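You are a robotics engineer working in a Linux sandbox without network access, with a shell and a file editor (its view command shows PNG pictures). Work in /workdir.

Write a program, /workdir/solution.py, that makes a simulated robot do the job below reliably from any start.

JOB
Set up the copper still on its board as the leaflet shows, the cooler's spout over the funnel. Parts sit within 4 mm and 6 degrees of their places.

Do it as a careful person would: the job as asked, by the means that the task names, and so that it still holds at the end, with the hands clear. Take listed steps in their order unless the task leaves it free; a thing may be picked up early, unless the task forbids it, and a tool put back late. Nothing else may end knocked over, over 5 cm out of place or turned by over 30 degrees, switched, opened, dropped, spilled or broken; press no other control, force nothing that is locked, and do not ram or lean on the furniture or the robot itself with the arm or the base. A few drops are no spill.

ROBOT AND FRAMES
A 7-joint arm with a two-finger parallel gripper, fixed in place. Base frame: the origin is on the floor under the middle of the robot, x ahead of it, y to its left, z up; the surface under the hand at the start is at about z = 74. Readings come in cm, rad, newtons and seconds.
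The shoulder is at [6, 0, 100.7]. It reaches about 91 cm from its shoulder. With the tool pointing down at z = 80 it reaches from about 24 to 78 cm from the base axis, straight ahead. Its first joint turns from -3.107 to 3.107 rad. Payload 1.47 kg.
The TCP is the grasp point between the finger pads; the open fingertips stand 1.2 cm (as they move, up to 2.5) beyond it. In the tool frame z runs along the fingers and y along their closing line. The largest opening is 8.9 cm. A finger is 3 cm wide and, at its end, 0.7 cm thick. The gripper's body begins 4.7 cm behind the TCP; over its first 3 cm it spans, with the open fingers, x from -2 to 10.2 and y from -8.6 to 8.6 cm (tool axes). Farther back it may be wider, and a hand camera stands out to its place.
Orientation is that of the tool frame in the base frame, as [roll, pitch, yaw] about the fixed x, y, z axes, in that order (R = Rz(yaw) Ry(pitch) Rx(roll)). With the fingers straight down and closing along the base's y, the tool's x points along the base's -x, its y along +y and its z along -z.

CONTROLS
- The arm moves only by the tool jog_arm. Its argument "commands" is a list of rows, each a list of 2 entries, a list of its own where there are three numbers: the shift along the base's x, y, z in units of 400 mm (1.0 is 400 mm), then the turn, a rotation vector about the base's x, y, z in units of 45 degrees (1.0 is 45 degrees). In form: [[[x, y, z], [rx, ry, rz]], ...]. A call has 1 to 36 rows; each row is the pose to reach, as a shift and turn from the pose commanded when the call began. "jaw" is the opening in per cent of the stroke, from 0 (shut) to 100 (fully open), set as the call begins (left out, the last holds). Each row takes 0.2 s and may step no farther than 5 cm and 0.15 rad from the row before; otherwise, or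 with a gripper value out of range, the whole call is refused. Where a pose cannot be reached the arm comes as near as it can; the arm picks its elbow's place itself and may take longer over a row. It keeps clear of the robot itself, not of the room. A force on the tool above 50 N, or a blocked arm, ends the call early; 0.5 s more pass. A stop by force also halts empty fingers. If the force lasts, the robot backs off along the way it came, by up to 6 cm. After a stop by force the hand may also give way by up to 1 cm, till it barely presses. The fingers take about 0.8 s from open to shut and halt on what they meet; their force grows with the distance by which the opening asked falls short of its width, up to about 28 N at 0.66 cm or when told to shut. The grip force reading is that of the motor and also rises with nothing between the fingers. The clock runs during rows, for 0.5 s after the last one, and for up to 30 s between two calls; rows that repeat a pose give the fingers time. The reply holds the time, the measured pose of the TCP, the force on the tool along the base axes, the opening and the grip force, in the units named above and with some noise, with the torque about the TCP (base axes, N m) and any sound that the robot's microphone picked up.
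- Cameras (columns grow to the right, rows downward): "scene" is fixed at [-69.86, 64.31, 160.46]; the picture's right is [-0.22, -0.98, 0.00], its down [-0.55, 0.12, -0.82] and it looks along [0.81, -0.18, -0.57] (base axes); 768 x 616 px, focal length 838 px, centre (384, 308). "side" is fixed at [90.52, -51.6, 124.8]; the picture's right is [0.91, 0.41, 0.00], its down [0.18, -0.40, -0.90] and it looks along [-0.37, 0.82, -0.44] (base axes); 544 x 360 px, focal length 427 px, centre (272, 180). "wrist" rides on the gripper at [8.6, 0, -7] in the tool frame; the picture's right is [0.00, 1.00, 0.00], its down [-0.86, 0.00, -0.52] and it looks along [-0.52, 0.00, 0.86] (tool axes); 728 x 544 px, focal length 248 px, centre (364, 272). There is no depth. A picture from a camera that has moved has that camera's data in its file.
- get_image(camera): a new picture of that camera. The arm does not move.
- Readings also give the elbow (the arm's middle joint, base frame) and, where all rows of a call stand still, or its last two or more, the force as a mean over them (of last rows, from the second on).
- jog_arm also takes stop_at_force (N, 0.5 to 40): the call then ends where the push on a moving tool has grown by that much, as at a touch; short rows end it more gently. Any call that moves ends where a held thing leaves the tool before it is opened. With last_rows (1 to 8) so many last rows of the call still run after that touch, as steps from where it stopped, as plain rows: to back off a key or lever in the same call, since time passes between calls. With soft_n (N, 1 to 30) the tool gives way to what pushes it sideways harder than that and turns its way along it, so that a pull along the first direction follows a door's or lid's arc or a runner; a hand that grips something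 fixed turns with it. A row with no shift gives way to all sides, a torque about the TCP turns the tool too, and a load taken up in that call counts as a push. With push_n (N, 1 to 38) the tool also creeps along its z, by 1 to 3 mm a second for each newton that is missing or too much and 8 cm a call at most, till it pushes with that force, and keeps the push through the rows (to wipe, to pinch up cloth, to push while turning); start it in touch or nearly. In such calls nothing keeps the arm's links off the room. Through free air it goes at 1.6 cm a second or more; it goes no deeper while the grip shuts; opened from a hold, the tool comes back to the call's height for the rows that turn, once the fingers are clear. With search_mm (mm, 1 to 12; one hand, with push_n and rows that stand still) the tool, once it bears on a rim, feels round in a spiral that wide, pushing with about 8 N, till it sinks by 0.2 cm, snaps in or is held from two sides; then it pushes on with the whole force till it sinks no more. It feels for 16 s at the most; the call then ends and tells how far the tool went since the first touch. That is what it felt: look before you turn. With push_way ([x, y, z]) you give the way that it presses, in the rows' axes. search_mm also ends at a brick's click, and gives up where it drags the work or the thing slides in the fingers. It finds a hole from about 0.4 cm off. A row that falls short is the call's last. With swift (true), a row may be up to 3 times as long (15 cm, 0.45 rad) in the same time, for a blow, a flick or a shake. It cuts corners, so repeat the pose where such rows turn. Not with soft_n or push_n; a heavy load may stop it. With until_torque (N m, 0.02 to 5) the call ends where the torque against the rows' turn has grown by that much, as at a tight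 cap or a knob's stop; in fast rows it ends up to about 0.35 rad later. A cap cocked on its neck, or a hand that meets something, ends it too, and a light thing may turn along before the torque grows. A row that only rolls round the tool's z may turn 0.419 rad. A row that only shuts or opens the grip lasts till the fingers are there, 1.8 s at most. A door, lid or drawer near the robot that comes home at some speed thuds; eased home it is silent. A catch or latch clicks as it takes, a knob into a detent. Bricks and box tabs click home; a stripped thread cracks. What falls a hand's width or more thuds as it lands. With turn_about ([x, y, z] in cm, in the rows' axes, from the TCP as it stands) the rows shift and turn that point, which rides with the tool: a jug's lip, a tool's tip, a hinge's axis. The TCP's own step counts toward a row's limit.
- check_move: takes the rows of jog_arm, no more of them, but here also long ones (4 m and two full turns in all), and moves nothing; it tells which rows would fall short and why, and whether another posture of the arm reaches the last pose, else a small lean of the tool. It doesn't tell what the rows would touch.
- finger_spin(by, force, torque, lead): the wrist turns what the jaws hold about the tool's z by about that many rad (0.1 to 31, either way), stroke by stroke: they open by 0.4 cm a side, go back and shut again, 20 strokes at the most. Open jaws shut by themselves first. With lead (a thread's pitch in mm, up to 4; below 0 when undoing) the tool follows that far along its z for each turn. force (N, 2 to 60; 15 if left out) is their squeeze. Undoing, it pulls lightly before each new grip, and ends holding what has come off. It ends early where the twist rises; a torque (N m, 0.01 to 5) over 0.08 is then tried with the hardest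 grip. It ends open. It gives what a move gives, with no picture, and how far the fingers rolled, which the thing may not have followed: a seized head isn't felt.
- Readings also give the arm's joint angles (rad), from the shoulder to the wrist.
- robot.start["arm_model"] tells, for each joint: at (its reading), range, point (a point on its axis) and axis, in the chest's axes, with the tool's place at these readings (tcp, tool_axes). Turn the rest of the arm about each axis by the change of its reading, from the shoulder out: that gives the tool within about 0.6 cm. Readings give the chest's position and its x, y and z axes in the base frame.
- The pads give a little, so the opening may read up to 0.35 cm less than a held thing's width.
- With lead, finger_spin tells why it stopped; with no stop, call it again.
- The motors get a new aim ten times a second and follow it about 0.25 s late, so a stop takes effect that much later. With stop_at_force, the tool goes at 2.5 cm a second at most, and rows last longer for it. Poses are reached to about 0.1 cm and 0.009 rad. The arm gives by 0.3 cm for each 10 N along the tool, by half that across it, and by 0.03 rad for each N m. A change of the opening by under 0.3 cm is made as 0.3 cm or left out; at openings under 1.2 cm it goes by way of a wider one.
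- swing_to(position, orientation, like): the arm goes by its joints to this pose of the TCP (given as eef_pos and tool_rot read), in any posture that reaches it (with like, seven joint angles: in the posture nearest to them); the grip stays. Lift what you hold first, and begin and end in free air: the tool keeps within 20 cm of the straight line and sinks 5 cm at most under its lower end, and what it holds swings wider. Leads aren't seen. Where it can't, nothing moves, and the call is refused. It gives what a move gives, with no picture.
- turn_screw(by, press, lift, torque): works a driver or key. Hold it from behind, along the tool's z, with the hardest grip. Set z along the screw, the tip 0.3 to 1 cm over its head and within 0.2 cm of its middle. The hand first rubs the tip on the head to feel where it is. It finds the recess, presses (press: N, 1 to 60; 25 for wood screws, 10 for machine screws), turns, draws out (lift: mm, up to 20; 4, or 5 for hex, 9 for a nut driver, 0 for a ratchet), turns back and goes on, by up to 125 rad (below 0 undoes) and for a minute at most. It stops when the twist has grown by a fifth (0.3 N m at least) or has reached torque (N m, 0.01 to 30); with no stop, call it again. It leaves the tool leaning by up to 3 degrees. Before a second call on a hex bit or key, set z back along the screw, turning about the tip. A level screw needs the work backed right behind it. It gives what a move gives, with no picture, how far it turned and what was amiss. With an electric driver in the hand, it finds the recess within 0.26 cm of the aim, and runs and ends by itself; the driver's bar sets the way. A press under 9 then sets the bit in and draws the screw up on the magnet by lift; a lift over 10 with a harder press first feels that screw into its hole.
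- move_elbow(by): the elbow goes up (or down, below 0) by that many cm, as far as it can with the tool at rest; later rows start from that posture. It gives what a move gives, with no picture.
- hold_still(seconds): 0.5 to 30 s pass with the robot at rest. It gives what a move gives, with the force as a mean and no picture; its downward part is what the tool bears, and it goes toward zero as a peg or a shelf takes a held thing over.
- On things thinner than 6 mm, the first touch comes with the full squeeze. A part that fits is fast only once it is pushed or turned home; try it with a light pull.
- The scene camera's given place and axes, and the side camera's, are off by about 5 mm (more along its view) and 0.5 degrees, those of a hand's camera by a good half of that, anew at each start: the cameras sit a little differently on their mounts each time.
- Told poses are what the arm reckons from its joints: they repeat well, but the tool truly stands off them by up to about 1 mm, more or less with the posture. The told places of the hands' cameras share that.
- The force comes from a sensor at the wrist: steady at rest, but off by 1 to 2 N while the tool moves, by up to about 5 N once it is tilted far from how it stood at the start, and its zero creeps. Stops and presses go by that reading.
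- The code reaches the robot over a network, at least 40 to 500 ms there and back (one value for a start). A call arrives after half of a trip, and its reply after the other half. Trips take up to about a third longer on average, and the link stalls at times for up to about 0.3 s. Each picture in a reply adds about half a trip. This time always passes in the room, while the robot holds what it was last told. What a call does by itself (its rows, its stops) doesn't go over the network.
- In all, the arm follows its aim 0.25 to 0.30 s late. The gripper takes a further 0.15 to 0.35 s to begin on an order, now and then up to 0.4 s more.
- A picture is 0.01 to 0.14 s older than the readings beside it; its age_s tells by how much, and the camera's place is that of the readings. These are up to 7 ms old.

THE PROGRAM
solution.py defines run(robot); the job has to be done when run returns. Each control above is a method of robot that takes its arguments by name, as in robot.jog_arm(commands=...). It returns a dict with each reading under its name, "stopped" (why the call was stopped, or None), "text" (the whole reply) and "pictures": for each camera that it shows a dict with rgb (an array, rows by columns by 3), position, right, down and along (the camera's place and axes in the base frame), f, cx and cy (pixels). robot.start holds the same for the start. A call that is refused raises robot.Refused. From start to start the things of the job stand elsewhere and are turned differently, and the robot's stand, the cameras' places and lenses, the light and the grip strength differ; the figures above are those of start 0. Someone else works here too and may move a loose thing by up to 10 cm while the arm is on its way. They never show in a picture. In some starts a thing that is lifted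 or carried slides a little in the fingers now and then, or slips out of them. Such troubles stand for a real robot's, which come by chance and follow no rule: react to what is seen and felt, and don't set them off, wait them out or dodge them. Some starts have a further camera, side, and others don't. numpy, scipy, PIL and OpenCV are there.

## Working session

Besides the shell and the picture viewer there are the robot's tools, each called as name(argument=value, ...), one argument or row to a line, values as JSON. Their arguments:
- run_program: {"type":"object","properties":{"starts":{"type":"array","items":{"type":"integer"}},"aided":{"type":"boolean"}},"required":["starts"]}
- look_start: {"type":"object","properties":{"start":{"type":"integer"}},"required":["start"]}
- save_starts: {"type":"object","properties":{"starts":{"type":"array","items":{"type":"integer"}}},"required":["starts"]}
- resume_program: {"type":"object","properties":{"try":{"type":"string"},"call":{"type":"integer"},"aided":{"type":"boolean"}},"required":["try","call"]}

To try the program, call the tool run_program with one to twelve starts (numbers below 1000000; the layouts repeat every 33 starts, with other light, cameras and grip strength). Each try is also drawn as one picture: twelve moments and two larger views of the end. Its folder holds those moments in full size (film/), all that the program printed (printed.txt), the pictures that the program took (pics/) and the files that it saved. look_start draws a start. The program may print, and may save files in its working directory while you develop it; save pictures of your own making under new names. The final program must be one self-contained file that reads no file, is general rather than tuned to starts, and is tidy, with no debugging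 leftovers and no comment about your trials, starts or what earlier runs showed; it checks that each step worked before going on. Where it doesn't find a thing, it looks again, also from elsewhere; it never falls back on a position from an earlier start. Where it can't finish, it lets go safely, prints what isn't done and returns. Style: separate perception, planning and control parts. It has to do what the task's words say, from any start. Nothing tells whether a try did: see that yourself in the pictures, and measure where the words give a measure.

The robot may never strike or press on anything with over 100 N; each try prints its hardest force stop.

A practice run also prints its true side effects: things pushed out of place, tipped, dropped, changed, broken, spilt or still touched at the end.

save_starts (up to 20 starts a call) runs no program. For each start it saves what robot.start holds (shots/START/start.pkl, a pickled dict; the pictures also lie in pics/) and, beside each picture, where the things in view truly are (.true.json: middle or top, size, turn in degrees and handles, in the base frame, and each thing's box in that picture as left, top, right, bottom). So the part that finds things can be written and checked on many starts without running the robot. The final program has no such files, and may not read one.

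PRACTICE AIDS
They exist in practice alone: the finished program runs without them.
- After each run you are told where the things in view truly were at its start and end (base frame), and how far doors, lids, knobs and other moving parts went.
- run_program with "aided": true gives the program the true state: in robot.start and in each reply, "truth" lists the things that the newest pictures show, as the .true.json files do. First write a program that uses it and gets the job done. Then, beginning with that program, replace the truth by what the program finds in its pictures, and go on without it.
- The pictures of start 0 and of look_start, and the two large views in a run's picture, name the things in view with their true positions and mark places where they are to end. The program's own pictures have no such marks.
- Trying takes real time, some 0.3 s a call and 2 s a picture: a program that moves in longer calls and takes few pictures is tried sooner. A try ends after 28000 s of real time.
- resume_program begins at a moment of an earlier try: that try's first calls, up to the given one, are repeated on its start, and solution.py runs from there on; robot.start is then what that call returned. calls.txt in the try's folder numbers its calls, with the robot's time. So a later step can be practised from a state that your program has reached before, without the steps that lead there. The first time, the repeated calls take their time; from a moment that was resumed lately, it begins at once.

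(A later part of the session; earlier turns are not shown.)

```bash
cd /workdir; cat src/d_see.py
```

```text
# ======================================================================================
# Perception
# ======================================================================================

ORIENTATIONS = 8


class Mount:
    """How a camera truly sits, as a correction in its own axes to where it is said to be."""

    def __init__(self, nominal=None):
        self.nominal = nominal
        self.error = np.zeros(6)

    def matrix(self):
        return pose(self.error[:3], rot_of(self.error[3:]))


def camera_pose(raw):
    return pose(raw['position'], Rotation.from_matrix(np.c_[raw['right'], raw['down'], raw['along']]).as_matrix())


class Picture:
    """One camera picture. `tool` and `opening` are given for the camera on the hand."""

    def __init__(self, raw, mount, tool=None, opening=None):
        self.rgb = np.asarray(raw['rgb'], np.uint8)
        self.told = camera_pose(raw) if tool is None else tool @ mount.nominal
        self.focal = float(raw['f'])
        self.centre = np.array([raw['cx'], raw['cy']]) - 0.5
        self.mount, self.tool, self.opening = mount, tool, opening
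        self.smooth = cv2.GaussianBlur(self.rgb.astype(np.float32), (0, 0), 0.7)
        self.board = np.zeros(self.rgb.shape[:2], np.uint8)
        self.mask_hand()
        self._gradients(self.smooth)

    @property
    def frame(self):
        return self.told @ self.mount.matrix()

    @property
    def eye(self):
        return self.frame[:3, 3]

    def project(self, points):
        local = apply(inverse(self.frame), points)
        return self.centre + self.focal * local[..., :2] / np.maximum(local[..., 2:], 0.5)

    def flow(self, points):
        """Pixels moved per cm that each point moves, as (point, picture axis, room axis)."""
        frame = self.frame
        local = apply(inverse(frame), points)
        depth = np.maximum(local[:, 2], 0.5)[:, None, None]
        return self.focal / depth * (frame[:3, :2].T - local[:, :2, None] / depth * frame[:3, 2])

    def pixels(self, uv):
        """Flat indices of the pixels at uv; what lies outside gets a pixel of the unusable border."""
        rows, cols = self.usable.shape
        return (np.clip(uv[..., 1] + 0.5, 0, rows - 1).astype(np.int32) * cols
                + np.clip(uv[..., 0] + 0.5, 0, cols - 1).astype(np.int32))

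    def shows(self, points):
        return self.usable.ravel()[self.pixels(self.project(points))] > 0

    def mask_hand(self):
        """Marks the pixels that show the room, as the mount is now known."""
        self.usable, self._cache = np.zeros(self.rgb.shape[:2], np.uint8), {}
        self.usable[3:-3, 3:-3] = 1
        if self.tool is not None:
            hand = np.zeros_like(self.usable)
            body = prism(2.7, [(-5.3, -4.6), (5.3, -4.6), (5.3, -7.5), (-5.3, -7.5)])
            for corners in finger_solids(self.opening) + [body]:
                uv = np.round(self.project(apply(self.tool, corners))).astype(np.int32)
                cv2.fillConvexPoly(hand, cv2.convexHull(uv), 1)
            self.usable[cv2.dilate(hand, np.ones((9, 9), np.uint8)) > 0] = 0

    def leaving_out(self, things):
        """The picture without the pixels that show these things; of the board, only its rings and edges go."""
        rest = copy(self)
        rest.usable = self.usable.copy()
        for name, frame in things.items():
            points = apply(frame, SHAPES[name].skin(0.6)[0])
            if name == 'board':
                rest.board = cv2.fillConvexPoly(0 * self.usable, np.int32(outline_of(self.project(points))), 1)
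                points = apply(frame, SHAPES[name].outline(apply(inverse(frame), self.eye), 0.3)[0])
            points = points[self.shows(points)]
            radii = (2.0 if name == 'leaflet' else 0.5) * self.focal / apply(inverse(self.frame), points)[:, 2]
            for (u, v), radius in zip(self.project(points), radii):
                cv2.circle(rest.usable, (round(u), round(v)), round(float(np.clip(radius, 1, 30))), 0, -1)
        return rest

    def for_brass(self):
        """The picture with edges that follow the rim of a yellow patch more than the glints on it."""
        if 'brass' not in self._cache:
            other, logs = copy(self), np.log(self.smooth + 12)
            other._cache = {'colours': self._likenesses(), 'brass': other}
            other._gradients(100 * np.dstack([logs.mean(2), 1.8 * np.tanh(logs @ np.float32([1, 1, -2]))]))
            self._cache['brass'] = other
        return self._cache['brass']

    def _gradients(self, channels):
        gx, gy = (cv2.Sobel(channels, -1, *d, ksize=3) / 8 for d in ((1, 0), (0, 1)))
        self.tensor = np.dstack([(gx * gx).sum(2), (gx * gy).sum(2), (gy * gy).sum(2)])
        energy = np.sqrt(self.tensor[::3, ::3, 0] + self.tensor[::3, ::3, 2])
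        self.grain = max(float(np.percentile(energy[self.usable[::3, ::3] > 0], 30)), 0.7)

    def edge_strength(self, tensor, normal):
        """From 0 to 1: how clearly the gradients show an edge with this normal."""
        nx, ny = normal[..., 0], normal[..., 1]
        across = tensor[..., 0] * nx * nx + 2 * tensor[..., 1] * nx * ny + tensor[..., 2] * ny * ny
        along = tensor[..., 0] + tensor[..., 2] - across
        clear = np.sqrt(np.maximum(across, 0)) - 1.5 * np.sqrt(np.maximum(along, 0)) - 0.3 * self.grain
        clear = np.maximum(clear, 0)
        return clear / (clear + 2.5 * self.grain)

    def _likenesses(self):
        if 'colours' not in self._cache:
            logs = np.log(self.smooth.reshape(-1, 3) + 6)
            features = logs @ np.float32([[1, 0, 1 / 3], [-1, -1, 1 / 3], [0, 1, 1 / 3]])
            sample = features[::7][self.usable.ravel()[::7] > 0]
            grey = sample[np.abs(sample[:, :2]).max(1) < 0.22]
            features -= np.median(grey if len(grey) else sample, axis=0)
            near = {}
            for shade, (mean, width) in COLOURS.items():
                name = shade.split()[-1]
                fit = np.exp(-0.5 * (((features - np.float32(mean)) / np.float32(width)) ** 2).sum(1))
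                near[name] = np.maximum(near.get(name, 0), fit)
            rival = {name: 0.03 + 0.8 * near['bench'] * (name != 'bench') for name in near}
            self._cache['colours'] = {name: (254 * value / (value + rival[name]) - 127).astype(np.int8) for name, value in near.items()}
        return self._cache['colours']

    def likeness(self, colour):
        """For each pixel, from -127 to 127: how much it looks like this colour and unlike the bench.

        The colour 'ground' is that of the board where the board is known to be, and else that of the bench.
        """
        if colour == 'ground':
            return np.where(self.board.ravel(), self.likeness('wood'), self.likeness('bench'))
        return self._likenesses()[colour]

    def edge_maps(self, slack):
        """Edge strength for each orientation, widened by `slack` pixels."""
        if ('edges', slack) not in self._cache:
            maps = []
            for a in np.arange(ORIENTATIONS) * np.pi / ORIENTATIONS:
                strength = self.edge_strength(self.tensor, np.array([np.cos(a), np.sin(a)], np.float32))
                strength = (255 * strength * self.usable).astype(np.uint8)
                if slack:
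                    disc = cv2.getStructuringElement(cv2.MORPH_ELLIPSE, (2 * slack + 1,) * 2)
                    strength = cv2.blur(cv2.dilate(strength, disc), (3, 3))
                maps.append(strength.ravel())
            self._cache['edges', slack] = np.array(maps)
        return self._cache['edges', slack]


def in_sight(picture, points, blockers):
    keep = picture.shows(points)
    for other, frame in blockers:
        back = inverse(frame)
        keep[keep] = ~other.hides(apply(back, points[keep]), apply(back, picture.eye))
    return keep


def colour_scores(shape, frame, pictures, options, blockers=()):
    """For each of the poses near `frame`, from -1 to 1: how well the pictures show the thing's colours there."""
    values = [np.zeros((len(options), 5))]
    for picture in pictures:
        points, colours = shape.faces(apply(inverse(frame), picture.eye), shape.grain)
        keep = in_sight(picture, apply(frame, points), blockers)
        pixels = picture.pixels(picture.project(apply_each(options, points)))
        values += [picture.likeness(colour)[pixels[:, keep & (colours == colour)]] for colour in set(colours)]
    return np.hstack(values).mean(1) / 127


def colour_match(shape, frame, pictures, blockers=()):
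    return float(colour_scores(shape, frame, pictures, frame[None], blockers)[0])


def bareness(shape, frame, pictures):
    """From -1 to 1: how much the pixels close round a thing look like bare bench."""
    values = [np.full(10, 64)]
    for picture in pictures:
        hull = along_outline(outline_of(picture.project(apply(frame, shape.skin(shape.grain)[0]))), 3.0)
        pixels = picture.pixels(hull + 5 * unit(hull - hull.mean(0)))
        values.append(picture.likeness('bench')[pixels[picture.usable.ravel()[pixels] > 0]])
    return float(np.concatenate(values).mean() / 127)


def edge_points(picture, shape, frame, blockers, pixels_apart):
    """A thing's edge points that the picture shows and their tangents, in the thing's own frame."""
    distance = np.linalg.norm(apply(frame, shape.middle) - picture.eye)
    spacing = max(pixels_apart * distance / picture.focal, shape.size / 40)
    points, tangents = shape.outline(apply(inverse(frame), picture.eye), spacing)
    keep = in_sight(picture, apply(frame, points), blockers)
    return points[keep], tangents[keep]


def visible_edges(picture, shape, frame, blockers=(), pixels_apart=3.0):
    """A thing's edge points that the picture shows, with their normals in the picture."""
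    points, tangents = edge_points(picture, shape, frame, blockers, pixels_apart)
    points = apply(frame, points)
    along = unit(np.einsum('nij,nj->ni', picture.flow(points), tangents @ frame[:3, :3].T))
    return points, along[:, ::-1] * [1, -1]


def match_edges(picture, points, normals, reach):
    """For each point, the offset in pixels to the likeliest edge along its normal, and its strength."""
    if not len(points):
        return np.zeros(0), np.zeros(0)
    run = np.arange(-reach - 0.5, reach + 0.6, 0.5)
    uv = (picture.project(points)[:, None] + run[None, :, None] * normals[:, None]).astype(np.float32)
    tensor = cv2.remap(picture.tensor, uv[..., 0], uv[..., 1], cv2.INTER_CUBIC)
    nx, ny = normals[:, :1], normals[:, 1:]
    slope = np.sqrt(np.maximum(tensor[..., 0] * nx * nx + 2 * tensor[..., 1] * nx * ny + tensor[..., 2] * ny * ny, 0))
    strength = picture.edge_strength(tensor, normals[:, None])[:, 1:-1]
    peak = (slope[:, 1:-1] >= slope[:, 2:]) & (slope[:, 1:-1] > slope[:, :-2])
    best = np.argmax(strength * peak * np.exp(-(run[1:-1] / reach) ** 2), axis=1)
    rows = np.arange(len(points))
    before, at, after = (slope[rows, best + k] for k in range(3))
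    fraction = np.clip((after - before) / np.maximum(2 * (2 * at - before - after), 1e-6), -0.5, 0.5)
    return run[best + 1] + 0.5 * fraction, (strength * peak)[rows, best]


@dataclass
class Sighting:
    """A fitted pose. `support` is the share of the visible edges that were found where they belong."""
    frame: np.ndarray = None
    support: float = 0.0
    count: int = 0
    doubt: np.ndarray = None
    colour: float = 0.0

    @property
    def score(self):
        return self.support + 0.3 * self.colour


def edge_terms(picture, shape, frame, blockers, reach, pixels_apart=3.0):
    """Matched edge points, their pull (pixels per cm), their offsets and their weights."""
    points, normals = visible_edges(picture, shape, frame, blockers, pixels_apart)
    offsets, strength = match_edges(picture, points, normals, reach)
    pull = np.einsum('ni,nij->nj', normals, picture.flow(points))
    return points, pull, offsets, strength


def robust_step(jacobian, offsets, strength, reach, stiffness, moved, rounds):
    """The change that best explains the offsets, with little heed to stray ones; and its normal matrix."""
    step = np.zeros(len(stiffness))
    for _ in range(rounds):
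        weighted = jacobian.T * (strength ** 2 / (1 + ((offsets - jacobian @ step) / (0.3 * reach)) ** 2))
        normal = weighted @ jacobian + np.diag(stiffness)
        step = np.linalg.solve(normal, weighted @ offsets - stiffness * moved)
    return step, normal


def refine(shape, frame, pictures, freedom, blockers=(), axes=np.eye(3), pivot=None, reaches=(4, 3, 2, 1.5)):
    """Fits a pose to the edges in the pictures.

    `freedom` tells how far it may shift along the axes and turn about them; `pivot` is a point of the shape.
    """
    freedom = np.maximum(np.asarray(freedom, float), 1e-5)
    pivot = apply(frame, shape.middle if pivot is None else pivot)
    moved = np.zeros(6)
    for reach in reaches:
        terms = [edge_terms(picture, shape, frame, blockers, reach) for picture in pictures]
        points, pull, offsets, strength = (np.concatenate(t) for t in zip(*terms))
        jacobian = np.c_[pull @ axes, np.cross(points - pivot, pull) @ axes]
        step, normal = robust_step(jacobian, offsets, strength, reach, freedom ** -2.0, moved, 6)
        moved += step
        frame = shifted(turned(frame, rot_of(axes @ step[3:]), pivot), axes @ step[:3])
        pivot = pivot + axes @ step[:3]
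    found = (strength > 0.3) & (np.abs(offsets - jacobian @ step) < 1.0)
    return Sighting(frame, float(found.sum() / max(len(found), 20)), len(found), np.sqrt(np.diag(np.linalg.inv(normal))))


def edge_scores(shape, frame, pictures, options, blockers=(), slack=0):
    """For each of the poses near `frame`, the mean edge strength under the thing's outline."""
    total, count = np.zeros(len(options)), 10
    for picture in pictures:
        points, tangents = edge_points(picture, shape, frame, blockers, 3.0 + slack)
        uv = picture.project(apply_each(options, points))
        along = picture.project(apply_each(options, points + 0.1 * tangents)) - uv
        bins = np.round(np.arctan2(-along[..., 0], along[..., 1]) * ORIENTATIONS / np.pi).astype(int) % ORIENTATIONS
        total += picture.edge_maps(slack)[bins, picture.pixels(uv)].sum(1) / 255
        count += len(points)
    return total / count


def best_apart(places, scores, count, apart):
    """The indices of the best scores whose places lie apart from each other."""
    scores, chosen = np.array(scores, float), []
    while len(chosen) < count and np.isfinite(scores).any():
        chosen.append(int(np.argmax(scores)))
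        scores[np.linalg.norm(places - places[chosen[-1]], axis=1) < apart] = -np.inf
    return chosen


def track(shape, frame, pictures, options, freedom, blockers=(), **more):
    """The best fit of a thing that may have moved from `frame` to any of the poses `options`."""
    scores = edge_scores(shape, frame, pictures, options, blockers, slack=2)
    fits = [refine(shape, frame, pictures, freedom, blockers, **more)]
    marks = shape.marks(options)
    for index in best_apart(marks, scores, 2, 0.4):
        if all(np.linalg.norm(marks[index] - shape.marks(fit.frame)) > 0.2 for fit in fits):
            fits.append(refine(shape, options[index], pictures, freedom, blockers, **more))
    return max(fits, key=lambda fit: fit.support + 0.03 * (fit is fits[0]))


def swivel(shape, frame, pictures, reach, blockers=()):
    """The turn of a nearly round thing about its own axis at which its legs or spout fit the pictures best."""
    body, limbs = shape.body_and_limbs
    turns = poses(np.zeros((17, 3)), [rot_z(a) for a in np.linspace(-0.14, 0.14, 17)])
    best = (0, frame)
    for angle in steps(reach, 0.28):
        base = frame @ pose(rotation=rot_z(angle))
        scores = sum(edge_scores(limbs, base, pictures, base @ turns, [*blockers, (body, frame)], slack) for slack in (0, 2))
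        scores += 0.5 * colour_match(limbs, base @ turns[np.argmax(scores)], pictures, [(body, frame)])
        best = max(best, (scores.max(), base @ turns[np.argmax(scores)]), key=lambda option: option[0])
    return best[1]


def best_views(pictures, shape, frame, count=4):
    """The pictures that show the most of a thing, made ready for the glints on brass that lies on its side."""
    points, _, colours = shape.skin(2 * shape.grain)
    points = apply(frame, points)
    best = sorted(pictures, key=lambda picture: -picture.shows(points).mean() / np.linalg.norm(picture.eye - frame[:3, 3]))[:count]
    glinting = is_tipped(frame) and (colours == 'brass').mean() > 0.7
    return [picture.for_brass() for picture in best] if glinting else best


def calibrate(things, pictures, mount, reaches=(7, 6, 5, 4, 3, 2, 1.5)):
    """Fits the camera's mount and the places of the standing things together; returns the places."""
    names = [name for name in things if lean_of(things[name]) < 0.05]
    views = {name: best_views(pictures, SHAPES[name], things[name], 8 if name == 'board' else 5) for name in names}
    things = dict(things)
    stiffness = np.r_[[0.5 ** -2] * 3, [0.008 ** -2] * 3, np.ones(3 * len(names))]
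    for reach in reaches:
        rows, offsets, strength = [], [], []
        for index, name in enumerate(names):
            frame = things[name]
            for picture in views[name]:
                points, pull, offset, clear = edge_terms(picture, SHAPES[name], frame, blockers_of(things, name), reach, 4.0)
                axes, row = picture.frame[:3, :3], np.zeros((len(points), len(stiffness)))
                row[:, :6] = np.c_[-pull @ axes, -np.cross(points - picture.eye, pull) @ axes]
                row[:, 6 + 3 * index:9 + 3 * index] = np.c_[pull[:, :2], np.cross(points - frame[:3, 3], pull)[:, 2] * has_yaw(name)]
                rows.append(row)
                offsets.append(offset)
                strength.append(clear * (0.3 if name == 'leaflet' else 1))
        moved = np.r_[mount.error, np.zeros(3 * len(names))]
        step = robust_step(np.vstack(rows), np.concatenate(offsets), np.concatenate(strength), reach, stiffness, moved, 8)[0]
        mount.error = mount.error + step[:6]
        for name, (x, y, yaw) in zip(names, step[6:].reshape(-1, 3)):
            things[name] = shifted(turned(things[name], rot_z(yaw), things[name][:3, 3]), [x, y, 0])
    return things


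def without(things, *names):
    return {name: frame for name, frame in things.items() if name not in names}


def blockers_of(things, name, frame=None):
    """The things that may hide a part of this one: the near ones, and those that stand high."""
    place = (things[name] if frame is None else frame)[:3, 3]
    return [(SHAPES[other], at) for other, at in without(things, name, 'leaflet').items()
            if at[2, 3] > BENCH + 5 or np.linalg.norm(at[:2, 3] - place[:2]) < SHAPES[name].size + SHAPES[other].size + 12]
```

```bash
cd /workdir; cat src/e_find.py; cat dev/tih.py dev/hooks.py dev/resume.py
```

```text
SURE = 0.68
LIKELY = 0.47
GONE = 0.33
SWIVELS = {'stand': np.pi / 4, 'bucket': np.pi}
SEARCH_ORDER = (('board', 'leaflet', 'pedestal', 'dish'), ('pot', 'bucket', 'stand', 'cradle', 'pipe'),
                ('helmet', 'coil', 'column', 'burner', 'basket', 'flask', 'rack', 'funnel', 'thermometer', 'wick'))


class Overview:
    """The colours in several pictures, laid over a square of the bench, in which things are sought."""

    def __init__(self, pictures, middle, reach, cell=0.5):
        self.pictures, self.cell = pictures, cell
        side = steps(reach, cell)
        self.form = (len(side), len(side))
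        self.places = grid(side + middle[0], side + middle[1], [BENCH])
        self.unexplained = pictures
        self._pixels, self._layers = {}, {}

    def leaving_out(self, things):
        """The overview without the pixels that show these things."""
        rest = copy(self)
        rest.unexplained, rest._layers = [picture.leaving_out(things) for picture in self.unexplained], {}
        return rest

    def _samples(self, colour, height):
        """For each picture and each cell at this height: the likeness to the colour, and whether it is shown."""
        if height not in self._pixels:
            self._pixels[height] = [picture.pixels(picture.project(self.places + height * UP)) for picture in self.pictures]
        pairs = list(zip(self.unexplained, self._pixels[height]))
        return (np.float32([picture.likeness(colour)[at] for picture, at in pairs]) / 127,
                np.float32([picture.usable.ravel()[at] for picture, at in pairs]))

    def layer(self, colour, height):
        """How much each cell at this height has the colour, over all the pictures that show it."""
        if (colour, height) not in self._layers:
            likeness, shown = self._samples(colour, height)
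            self._layers[colour, height] = ((likeness * shown).sum(0) / (shown.sum(0) + 1.0)).reshape(self.form)
        return self._layers[colour, height]

    def clear_layer(self, colour, floor):
        """How much each cell looks like bare bench or board, or at least unlike the colour, in its barest picture."""
        if ('clear', colour, floor) not in self._layers:
            bare, shown = self._samples('ground' if floor > 1 else 'bench', floor)
            clear = np.maximum(bare, -0.7 * self._samples(colour, floor)[0] - 0.1)
            self._layers['clear', colour, floor] = (np.where(shown, clear, -1).max(0) * shown.any(0)).reshape(self.form)
        return self._layers['clear', colour, floor]

    def _mean_over(self, layers, offsets):
        """For each cell, the mean of the layers at these offsets from it."""
        total = np.zeros(self.form, np.float32)
        rows, cols = self.form
        for layer, (i, j) in zip(layers, np.round(offsets[:, :2] / self.cell).astype(int)):
            if abs(i) < rows and abs(j) < cols:
                total[max(-i, 0):rows - max(i, 0), max(-j, 0):cols - max(j, 0)] += \
                    layer[max(i, 0):rows + min(i, 0), max(j, 0):cols + min(j, 0)]
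        return total.ravel() / len(offsets)

    def scores(self, shape, rest, floor):
        """How well the colours fit a thing that rests like this, with its middle over each cell and bare floor round it."""
        points, normals, colours = shape.skin(shape.grain)
        outer = (normals @ rest[2, :3] > -0.3) & (points @ rest[2, :3] < 12)
        outer[outer] = ~shape.hides((points + 0.1 * normals)[outer], apply(inverse(rest), 200 * UP), 0.3)
        points = apply(rest, points) - apply(rest, shape.middle) * [1, 1, 0]
        heights = np.round((points[outer, 2] + floor) / 0.7) * 0.7
        inside = self._mean_over([self.layer(*key) for key in zip(colours[outer], heights)], points[outer])
        if floor > 1:
            inside -= 0.7 * self._mean_over([self.layer('ground', height) for height in heights], points[outer])
        foot = outline_of((points[points[:, 2] < 8, None] + circle(1.0, 0, 8)).reshape(-1, 3))
        halo = along_outline(foot, shape.grain)
        names, counts = np.unique(colours[outer], return_counts=True)
        return inside + 0.5 * self._mean_over([self.clear_layer(names[counts.argmax()], floor)] * len(halo), halo)

    def bench_outline(self):
        """The outline of all that looks like bare bench."""
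        grey = np.uint8((self.layer('bench', 0) > 0.25) & (np.linalg.norm(self.places[:, :2], axis=1) > 27).reshape(self.form))
        grey = cv2.morphologyEx(grey, cv2.MORPH_OPEN, np.ones((round(3 / self.cell),) * 2, np.uint8))
        labels = cv2.connectedComponents(cv2.dilate(grey, np.ones((round(12 / self.cell),) * 2, np.uint8)))[1].ravel()
        largest = 1 + np.argmax(np.bincount(labels, minlength=2)[1:])
        return outline_of(self.places[(labels == largest) & (grey.ravel() > 0)])

    def spots(self, shape, rests, floors, count):
        """The likeliest spots, each with its score and with the poses there, the likeliest first.

        `floors` is the height of what a thing would rest on in each cell, or NaN.
        """
        scores = np.full((len(rests), len(floors)), -np.inf, np.float32)
        for floor in np.unique(floors[np.isfinite(floors)]):
            for row, rest in zip(scores, rests):
                row[floors == floor] = self.scores(shape, rest, floor)[floors == floor]
        for index in best_apart(self.places, scores.max(0), count, 1.5 + 0.5 * shape.size):
            near = np.flatnonzero(np.linalg.norm(self.places - self.places[index], axis=1) < 1.6)
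            cells, best = near[scores[:, near].argmax(1)], scores[:, near].max(1)
            yield best.max(), [shifted(rests[k], self.places[cells[k]] + floors[cells[k]] * UP - apply(rests[k], shape.middle) * [1, 1, 0])
                               for k in np.argsort(-best) if best[k] > best.max() - 0.45 / np.sqrt(shape.size)]


def all_yaws(name, rests):
    """The rests at as many turns about the vertical as it takes to tell them apart."""
    turned_rests = []
    for rest in rests:
        on_end = abs(rest[2, 2]) > 0.99
        count = 1 if on_end and (name in SWIVELS or not has_yaw(name)) else max(5 * SHAPES[name].size, 16)
        turned_rests += [pose(rotation=rot_z(a)) @ rest for a in 2 * np.pi * spread(count)]
    return turned_rests


def over(name, things, places):
    """For each place, whether it lies over the board or the rack."""
    if name not in things:
        return np.zeros(len(places), bool)
    return SHAPES[name].distance(apply(inverse(things[name]), places) * [1, 1, 0] + 0.5 * UP) < 0


def in_range(places, beyond):
    distance = np.linalg.norm(places[:, :2] - SHOULDER[:2], axis=1)
    return (distance > 14) & (distance < 91 + beyond)


class Watch:
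    """Keeps track of where the things are.

    `field` outlines what looks like the bench, `bench` the part of it that is known to bear things.
    `placed` names the parts that have been seen in their seats, `dim` those that show poorly there.
    """

    def __init__(self, tool, raw):
        self.mount = Mount(inverse(tool) @ camera_pose(raw))
        self.things, self.certainty, self.last_seen = {}, {}, {}
        self.field = self.bench = None
        self.placed, self.dim = set(), set()

    def board_bearing(self, scene):
        """Roughly where the board lies, as seen from the shoulder."""
        overview = Overview([Picture(scene, Mount())], SHOULDER, 95, 1.0)
        floors = np.where(in_range(overview.places, 0), 0, np.nan)
        _, frames = next(overview.spots(SHAPES['board'], all_yaws('board', [np.eye(4)])[::2], floors, 1))
        return heading(frames[0][:3, 3] - SHOULDER)

    def fit(self, name, frame, pictures, reach=1.2, trust=0.0):
        """Fits a thing near this pose, resting as the pose has it; legs and a spout are sought anew in several pictures only."""
        shape, blockers = SHAPES[name], blockers_of(self.things, name, frame)
        pictures = best_views(pictures, shape, frame)
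        tipped = 0.08 * (0.05 < lean_of(frame) < 3.1)
        freedom = [0.3, 0.3, 0.02 + tipped, tipped, tipped, 0.1 * (has_yaw(name) or tipped > 0)]
        sighting = track(shape, frame, pictures, shifted(frame, grid(*[steps(reach, reach / 7)] * 2, [0])), freedom, blockers)
        if name == 'pipe' and len(pictures) == 1 and not tipped:
            near = refine(shape, frame, pictures, [0, 0.3, 0, 0, 0, 0.1], blockers, frame[:3, :3])
            sighting = near if near.support + 0.2 > sighting.support else sighting
        elif trust:
            near = refine(shape, frame, pictures, freedom, blockers, reaches=(1.5, 1.5))
            sighting = near if near.support + trust > sighting.support else sighting
        if name in SWIVELS and len(pictures) > 1:
            sighting = refine(shape, swivel(shape, sighting.frame, pictures, SWIVELS[name], blockers), pictures, freedom, blockers, reaches=(2, 1.5))
            body, limbs = shape.body_and_limbs
            seen = refine(limbs, sighting.frame, pictures, np.zeros(6), [*blockers, (body, sighting.frame)], reaches=(1.5,))
            sighting.support = min(sighting.support, 0.3 + seen.support)
        sighting.colour = colour_match(shape, sighting.frame, pictures, blockers)
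        return sighting

    def follow(self, name, pictures, reach=1.2):
        return self.fit(name, self.things[name], pictures, reach)

    def askew(self, name, frame, pictures, pivot, shifts):
        """The best fit of a part that is tilted out of a pose about a pivot, and shifted."""
        shape, blockers = SHAPES[name], blockers_of(self.things, name, frame)
        tilts = [turned(frame, rot_of([x, y, 0]), pivot) for x, y in grid(steps(0.36, 0.12), steps(0.36, 0.12))]
        pictures = best_views(pictures, shape, frame)
        sighting = track(shape, frame, pictures, np.vstack([shifted(tilted, shifts) for tilted in tilts]),
                         [0.3, 0.3, 0.3, 0.08, 0.08, 0.05 * (has_yaw(name) or is_tipped(frame))], blockers)
        sighting.colour = colour_match(shape, sighting.frame, pictures, blockers)
        return sighting

    def at_seat(self, name, seat, pictures):
        """The best fit of a part that sits in its seat, or askew on the seat's rim."""
        level = self.vouch(name, self.fit(name, seat, pictures, 0.4, 0.08), pictures, True)
        if level.score > SURE:
            return level
        shifts = grid(steps(0.8, 0.4), steps(0.8, 0.4), np.arange(0, 1.7, 0.4))
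        askew = self.vouch(name, self.askew(name, seat, pictures, seat[:3, 3], shifts), pictures, True)
        return askew if askew.score > max(level.score + 0.12, LIKELY) else level

    def propped(self, name, frame, pictures):
        """The best fit of a part near this pose that leans on something."""
        shifts = grid(steps(1.6, 0.4), steps(1.6, 0.4), np.arange(-0.4, 1.3, 0.4))
        leaning = self.askew(name, frame, pictures, apply(frame, SHAPES[name].middle), shifts)
        return self.fit(name, leaning.frame, pictures, 0.4)

    def is_free(self, name, frame):
        """Whether no other thing takes up the room of this one."""
        points = apply(frame, SHAPES[name].skin(1.0)[0])
        return all(SHAPES[other].distance(apply(inverse(place), points)).min() > -0.6
                   for other, place in self.things.items() if other not in (name, 'board', 'rack', 'cradle', 'leaflet'))

    def vouch(self, name, sighting, pictures, seated=False):
        """Takes from a part's sighting the support that it owes to other things; in its seat, to the board's rings."""
        if name not in STEP_OF or (seated and (STEP_OF[name].base != 'board' or 'board' not in self.things)):
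            return sighting
        shape, frame = SHAPES[name], sighting.frame
        others = {'board': self.things['board']} if seated else without(self.things, name, 'rack', *['cradle'] * (name == 'pipe'))
        rests = [picture.leaving_out(others) for picture in best_views(pictures, shape, frame)]
        own = refine(shape, frame, rests, np.zeros(6), blockers_of(self.things, name, frame), reaches=(1.5,))
        sighting.support = min(sighting.support, 0.08 + own.support * min(1, own.count / (0.4 * sighting.count + 1)))
        if over('board', self.things, apply(frame, shape.middle[None]))[0]:
            sighting.colour = 0.2 if name == 'flask' else sighting.colour if seated else min(sighting.colour, 0.2)
        elif is_tipped(frame):
            sighting.colour = min(sighting.colour, 0.2 + bareness(shape, frame, rests))
        return sighting

    def _fits_at(self, name, frames, pictures):
        """Fits the few poses at one spot whose outlines the pictures show best."""
        shape = SHAPES[name]
        reach = max(1.2, 0.13 * shape.size)
        if name == 'leaflet':
            frames = [frame for frame in frames if frame[:3, 1] @ (frame[:3, 3] - SHOULDER) > 0]
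        if len(frames) > 3:
            pictures, shifts = best_views(pictures, shape, frames[0]), grid(*[steps(reach, reach / 4)] * 2, [0])
            options = [shifted(frame, shifts) for frame in frames[:64]]
            scores = np.array([edge_scores(shape, frame, pictures, near, slack=1)
                               + (0.3 * colour_scores(shape, frame, pictures, near) if shape.size < 8 else 0)
                               for frame, near in zip(frames, options)])
            frames = [options[index][scores[index].argmax()] for index in np.argsort(-scores.max(1))]
        return [self.fit(name, frame, pictures, reach) for frame in frames[:3 if shape.size > 4 else 5]]

    def seek(self, name, overview, rests, on_board, leaning):
        """The best sighting of a thing in any of these rests, either on the board or anywhere beside it."""
        shape, places = SHAPES[name], overview.places
        floors = np.where(on_board, 1.55, 0.4 * over('rack', self.things, places))
        floors[(over('board', self.things, places) != on_board) | ~in_range(places, 0.6 * shape.size)
               | (depth_in(self.field, places) < -1)] = np.nan
        best, top = Sighting(), -1
        count = 5 if shape.size > 4 else 14 if len(rests) == 1 else 8
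        for rank, (score, frames) in enumerate(overview.spots(shape, all_yaws(name, rests), floors, count)):
            top = max(top, score)
            if score < top - (0.05 if best.score > SURE else 0.3):
                break
            fits = self._fits_at(name, frames, overview.pictures)
            if leaning and rank < 2 and max(fit.score for fit in [best, *fits]) < SURE:
                fits.append(self.propped(name, max(fits, key=lambda fit: fit.score).frame, overview.pictures))
            for sighting in fits:
                if sighting.score > best.score and self.is_free(name, sighting.frame):
                    best = max(best, self.vouch(name, sighting, overview.pictures), key=lambda each: each.score)
        return best

    def _sight(self, name, overview, ways):
        """The best sighting of a thing where it last stood, or in its first few ways: upright, tipped over, and both on the board."""
< truncated 5 characters >   last = self.things.get('cradle') if name == 'pipe' else self.last_seen.get(name)
        best = Sighting()
        if last is not None and apply(last, SHAPES[name].skin(1.0)[0])[:, 2].min() < BENCH + 2.5:
            best = self.vouch(name, self.fit(name, last, overview.pictures, 2.0), overview.pictures)
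            best = best if self.is_free(name, best.frame) else Sighting()
        options = [(False, False), (True, False), (False, True), (True, True)][:ways if name in STEP_OF else 1]
        for tipped, on_board in options:
            if (tipped or name != 'pipe') and best.score < SURE + 0.12 * (not tipped and not on_board):
                if tipped and 'rack' in self.things:
                    overview = overview.leaving_out({'rack': self.things['rack']})
                other = self.seek(name, overview, rests_of(name) if tipped else [pose(0.4 * UP * (name == 'cradle'))], on_board,
                                  ways == 4 and name in STEP_OF)
                best = other if other.score > best.score + 0.04 * tipped else best
        return best

    def find(self, names, pictures, middle, reach, ways):
        """Seeks these things round a place, with all four ways also in their seats, and notes those that it finds."""
        overview = Overview(pictures, middle, reach, 0.5 if min(SHAPES[name].size for name in names) < 5 else 1.0)
        self.forget(*names)
        overview = overview.leaving_out(without(self.things, 'rack'))
        for name in sorted(names, key=lambda name: STEPS.index(STEP_OF[name]) if name in self.placed else -1):
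            best = Sighting()
            if ways == 4 and name in STEP_OF and has_seat(STEP_OF[name], self.things):
                best = self.at_seat(name, seat_of(STEP_OF[name], self.things), pictures)
            elsewhere = self._sight(name, overview, ways) if best.score < SURE else Sighting()
            if name in self.placed and max(elsewhere.score - 0.2, GONE + 0.05) < best.score < SURE:
                self.things[name], self.certainty[name] = best.frame, SURE
                self.dim.add(name)
            elif max(best.score, elsewhere.score) > LIKELY - 0.12 * (ways == 1):
                self.note(name, max(best, elsewhere, key=lambda each: each.score))
            if name in self.things and name not in ('cradle', 'rack'):
                overview = overview.leaving_out({name: self.things[name]})

    def note(self, name, sighting):
        """Keeps a sighting; one of a part that lies is never sure before a close look."""
        self.things[name] = sighting.frame
        self.certainty[name] = min(sighting.score, SURE - 0.01) if is_tipped(sighting.frame) else sighting.score

    @property
    def missing(self):
        return [name for group in SEARCH_ORDER for name in group if name not in self.things]

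    def forget(self, *names):
        self.last_seen.update({name: self.things[name] for name in names if name in self.things})
        self.things = without(self.things, *names)

    def find_all(self, pictures, middle):
        """Finds the things, the plainest first, and with them how the camera sits."""
        self.field = Overview(pictures, middle, 75, 1.0).bench_outline()
        for group in SEARCH_ORDER:
            self.find(group, pictures, middle, 66, 1 + (group is SEARCH_ORDER[-1]))
            if self.things:
                self.things = calibrate(self.things, pictures, self.mount)
                for picture in pictures:
                    picture.mask_hand()
        for name in list(self.things):
            self.note(name, replace(self.follow(name, pictures, 0.3), frame=self.things[name]))
            if self.certainty[name] < LIKELY:
                self.forget(name)
        feet = [apply(frame, SHAPES[name].skin(1.0)[0]) for name, frame in self.things.items() if self.certainty[name] > SURE]
        self.bench = outline_of(np.vstack([middle] + [points[points[:, 2] < BENCH + 1] for points in feet]))

    def check(self, name, pictures):
        """The sighting of a thing where it is thought to be, or None if the pictures show too little of that place."""
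        shape, frame, blockers = SHAPES[name], self.things[name], blockers_of(self.things, name)
        clear = []
        for picture in best_views(pictures, shape, frame):
            if picture.shows(apply(frame, shape.skin(2 * shape.grain)[0])).mean() > 0.4:
                outline = apply(frame, shape.outline(apply(inverse(frame), picture.eye), shape.size / 15)[0])
                if in_sight(picture, outline, blockers).mean() > 0.55:
                    clear.append(picture)
        if not clear:
            return None
        sighting = refine(shape, frame, clear, [0.1, 0.1, 0.02, 0, 0, 0.01 * has_yaw(name)], blockers, reaches=(3, 1.5))
        sighting.colour = colour_match(shape, sighting.frame, clear, blockers)
        return self.vouch(name, sighting, clear, True) if sighting.count >= 25 else None

    def neighbours(self, name):
        """The other parts that stand close to this one."""
        place = self.things[name][:2, 3]
        return [other for other, frame in without(self.things, name).items()
                if other in STEP_OF and np.linalg.norm(frame[:2, 3] - place) < SHAPES[name].size + SHAPES[other].size + 12]

    def gone(self, pictures, names):
        """Those of the things that the pictures show not to be where they were, and that bear no part that still is."""
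        sightings = {name: self.check(name, pictures) for name in names}
        gone = [name for name, sighting in sightings.items()
                if sighting and max(sighting.score, sighting.support) < GONE - 0.18 * (name in self.dim)]
        borne = [step for step in STEPS if sightings.get(step.part) and step.part not in gone and misfit(step, self.things) < 2]
        return [name for name in gone if not any(name in step.bases for step in borne)]

    def in_hand(self, step, picture, grasp):
        """Fits the held part, which may have slid or swung in the fingers since it was grasped.

        One picture hardly tells a slide from a swing, so each counts only where it fits clearly better.
        The camera looks along the pipe, and does not see it shift that way.
        """
        self.things[step.part] = frame = picture.tool @ inverse(grasp)
        shape, axes, lengthwise = SHAPES[step.part], picture.tool[:3, :3], step.part != 'pipe' or step.grip.pinch
        loose = step.grip.pinch or step.part == 'pipe'
        hold = {'axes': axes, 'pivot': apply(grasp, [0, 0, fingertip(step.grip.width) - 1.2])}
        firm = np.array([0.2 * lengthwise, 0.08 if step.grip.pinch else 0.03, 0.05 * lengthwise,
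                         0.05 if loose else 0.008, 0.008 * lengthwise, 0.04 if loose else 0.008])
        best = refine(shape, frame, [picture], firm, **hold)
        slides = grid(steps(0.8 * lengthwise, 0.2), [0], np.arange(-0.6 * lengthwise, 2.1, 0.2)) @ axes.T
        swings = grid(steps(0.36 * loose, 0.12), steps(0.36, 0.12), [0])
        for turns, extra, margin in (([(0, 0, 0)], [0, 0, 0], 0.11), (swings, [0.03 * loose, 0.06, 0], 0.2)):
            swung = [turned(frame, rot_of(axes @ turn), apply(frame, hold['pivot'])) for turn in turns]
            options = np.vstack([shifted(each, slides) for each in swung])
            fit = track(shape, frame, [picture], options, firm + [0.1 * lengthwise, 0, 0.3, *extra], **hold)
            if fit.support > best.support + margin and (lengthwise or (fit.frame - frame)[:3, 3] @ axes[:, 2] > -0.2):
                best = fit
        return best

    def settle(self, name, picture):
        """Corrects a thing's place by a little, if the picture shows enough of it."""
        freedom = [0.04, 0.04, 0.01, 0, 0, 0.003 * has_yaw(name)]
        fit = refine(SHAPES[name], self.things[name], [picture], freedom, blockers_of(self.things, name))
        if fit.count > 25 and fit.support > 0.45:
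            self.things[name] = fit.frame
        return fit
"in-hand benchmark"
from show import *
import time,re
np.set_printoptions(suppress=True,linewidth=200,precision=2)
def cases(pats):
    for d in sorted(glob.glob('/workdir/runs/0*')):
        if not any(a in d for a in pats): continue
        for f in sorted(glob.glob(d+'/p???.pkl')):
            k=int(f[-7:-4]);p=pickle.load(open(f,'rb'))
            if not p.get('transfer') or not p['truth']: continue
            n,g=p['transfer'];T={tr.NAMES.get(t['name']):t for t in p['truth']}
            if n not in T: continue
            p['rgb']=cv2.imdecode(p['rgb'],1);yield d[-12:],k,p,n,g,T[n]
def watch(p,P):
    w=m.Watch.__new__(m.Watch);w.mount=P.mount;w.things=dict(p['things']);return w
def err(n,f,t,P): return (m.apply(f,[2.3*(n=='bucket'),0,t['size'][2]/2])-t['centre'])@P.tool[:3,:3]
if __name__=='__main__':
  for d,k,p,n,g,t in cases(sys.argv[1:]):
    P=picture(p);fr=P.tool@m.inverse(g);st=m.STEP_OF[n];w=watch(p,P);s=w.in_hand(st,P,g)
    ax=P.tool[:3,:3];piv=m.apply(g,[0,0,m.fingertip(st.grip.width)-1.2])
    band=m.apply(m.inverse(g),np.zeros(3) if not st.grip.pinch and n!='pipe' else np.mean(st.grip.band,0))[1] if not st.grip.pinch else 0
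    l=m.refine(m.SHAPES[n],fr,[P],[.3,.3,.3,.03,.02,.03],axes=ax,pivot=piv,reaches=(10,8,6,4,3,2,1.5))
    print(d,k,'%-11s'%n,'y0 %.2f nom'%band,err(n,fr,t,P),'| now %.2f'%s.support,err(n,s.frame,t,P),'| loose %.2f'%l.support,err(n,l.frame,t,P),m.vector_of(l.frame[:3,:3]@fr[:3,:3].T)@ax*57.3)


# ---- dev hooks ----
import sys,os,pickle,time
sys.path.insert(0,'/workdir/dev')
import tr as _tr
np.set_printoptions(suppress=True,linewidth=200,precision=2)
class _M: pass
_m=_M();_m.rot_z,_m.rot_y,_m.pose=rot_z,rot_y,pose
D=_M();D.truth={};D.raw={};D.n=0;D.calls=0;D.t0=time.time();D.job=None;D.log=open('log.txt','w',buffering=1);D.depth=0
def _p(*a): print(*a,file=D.log)
_print=print
def print(*a,**k):
    if 'file' not in k: _print('!!',*a,'[call %d pic %d]'%(D.calls,D.n),file=D.log);_print(*a,'[call %d pic %d]'%(D.calls,D.n))
    else: _print(*a,**k)
def _truth(L):
    if L:
        D.truth.update(_tr.frames(_m,L));D.raw.update({_tr.NAMES.get(t['name'],t['name']):t for t in L})
def _err(name,frame):
    if name not in D.raw or frame is None: return ''
    t=D.raw[name];c=apply(frame,[2.3*(name=='bucket'),0,t['size'][2]/2])
    return 'err %s lean %.1f/%s'%(c-t['centre'],np.degrees(lean_of(frame)),t['tilt'])+(' dyaw %.1f'%np.degrees(wrap(yaw_of(frame)-np.radians(t['yaw']),np.pi/2 if name=='stand' else 2*np.pi)) if has_yaw(name) else '')
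class _Robot:
    def __init__(s,r): s.r=r;s.start=r.start;s.Refused=r.Refused;_truth(r.start.get('truth'));pickle.dump(r.start,open('start.pkl','wb'))
    def __getattr__(s,k):
        f=getattr(s.r,k)
        def g(**kw):
            D.calls+=1
            o=f(**kw);_truth(o.get('truth'))
            if k=='get_image':
                a=D.job.arm;p=dict(o['pictures'][kw['camera']]);p.update(nominal=D.job.watch.mount.nominal,tcp=a.tool[:3,3],R=a.tool[:3,:3],q=a.joints,opening=a.opening,truth=o.get('truth'),things=dict(D.job.watch.things),mount=D.job.watch.mount.error.copy(),call=D.calls,bench=D.job.watch.bench,field=D.job.watch.field,transfer=None if D.job.mover.transfer is None else (D.job.mover.transfer.step.part,D.job.mover.grasp))
                p['rgb']=cv2.imencode('.png',p['rgb'])[1]
                pickle.dump(p,open('p%03d.pkl'%D.n,'wb'));_p(' [pic %d call %d %ds]'%(D.n,D.calls,time.time()-D.t0));D.n+=1
            elif o['stopped'] or k!='jog_arm' or 'short' in o['text'] or 'jaw' in kw or 'stop_at_force' in kw or 'heard' in o['text'] or 'sound' in o['text']:
                _p('  call',D.calls,k,{a:round(b,1) for a,b in kw.items() if a in('jaw','stop_at_force')},'->',np.array(o['eef_pos']),'F',np.array(o['force']),'open',o['opening'],o['grasp_force'],(o['stopped'] or '')[:60],*(['q',np.array(o['joint angles'])] if 'stop_at_force' not in kw else []),*[l for l in o['text'].split('\n') if 'sound' in l or 'heard' in l or 'short' in l])
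            return o
        return g
def _wrapfit(name):
    f=getattr(Watch,name)
    def g(s,what,*a,**k):
        n=getattr(what,'part',what);before=s.things.get(n);t=time.time();r=f(s,what,*a,**k)
        if name=='in_hand': before=s.things[n]
        if name=='at_seat': before=a[0]
        if r is None or (name=='check' and r.score>.5): return r
        mv='' if before is None or r.frame is None else 'moved %s %.1fdeg'%(r.frame[:3,3]-before[:3,3],np.degrees(separation(r.frame,before)[1]))
        _p('  %s %s sc %.2f sup %.2f n %d'%(name,n,r.score,r.support,r.count),mv,_err(n,r.frame),*(('at',r.frame[:3,3],'%.0fs'%(time.time()-t)) if name=='_sight' and r.frame is not None else ()));return r
    setattr(Watch,name,g)
for _n in('follow','in_hand','settle','at_seat','check','_sight'): _wrapfit(_n)
_fa=Watch.find_all
def _fa2(s,*a):
    _fa(s,*a);_p('mount',s.mount.error[:3],np.degrees(s.mount.error[3:]),'missing',s.missing)
Watch.find_all=_fa2
_mv=Mover.move
def _mv2(s,r):
    st=r.step;_p('== %s%s call %d %ds'%(st.part,' ASIDE' if st.spot is not None else '',D.calls,time.time()-D.t0),'tilt %.0f'%np.degrees(np.arccos(-r.grasp[2,2])),to_polar(r.pick),to_polar(r.place),'q3 %.1f'%s.arm.joints[2])
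    if st.spot is not None: print('aside',st.part)
    _mv(s,r)
Mover.move=_mv2
_fd=Mover._feel_down
def _fd2(s,pl):
    r=_fd(s,pl);_p('  touch short %.2f'%r,(s.arm.tool-pl)[:3,3])
    if r>=SEATED: print('jam',s.transfer.step.part,'%.2f'%r)
    return r
Mover._feel_down=_fd2
_cp=Lookout.check_placed
def _cp2(s,step,seat):
    _cp(s,step,seat);n=step.part
    _p('  PLACED',n,'misfit %.2f'%misfit(step,s.watch.things),apply(inverse(s.watch.things['board']),s.watch.things[n][:3,3])-step.place,*(('TRUE',apply(inverse(D.truth['board']),D.truth[n][:3,3])-step.place,D.raw[n]['tilt']) if n in D.truth and 'board' in D.truth else ()))
    if misfit(step,s.watch.things)>1: print('misfit',n,'%.2f'%misfit(step,s.watch.things))
Lookout.check_placed=_cp2
def run(robot):
    D.job=Job(_Robot(robot));D.job.run();print('real %ds'%(time.time()-D.t0))
# needs RESUME=(run,pic) defined before; optional STOP_AFTER, SEARCH
_run0=run
def run(robot):
    R=_glob.glob('/workdir/runs/%s*'%RESUME[0])[0];p=pickle.load(open(R+'/p%03d.pkl'%RESUME[1],'rb'));s0=pickle.load(open(R+'/start.pkl','rb'))
    robot.start['pictures']=s0['pictures'];_truth(s0.get('truth'))
    D.job=j=Job(_Robot(robot));w=j.watch;w.mount.nominal=p['nominal'];w.mount.error=p['mount'];w.things=dict(p['things']);w.certainty=dict.fromkeys(w.things,1.0)
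    w.bench=p['bench'];w.field=p.get('field',p['bench']);j.unchecked=[];j.lookout.bearing=heading(w.things['board'][:3,3]-SHOULDER)
    w.forget(*globals().get('FORGET',()))
    if 'STOP_AFTER' in globals():
        f=j._next_step;j._next_step=lambda:(lambda s:s if s and STEPS.index(s)<=STEPS.index(STEP_OF[STOP_AFTER]) else None)(f());j._inspect=lambda:None
    if 'SEARCH' in globals(): j.lookout.search(np.array(SEARCH))
    j.run();print('real %ds'%(time.time()-D.t0))
import glob as _glob
```

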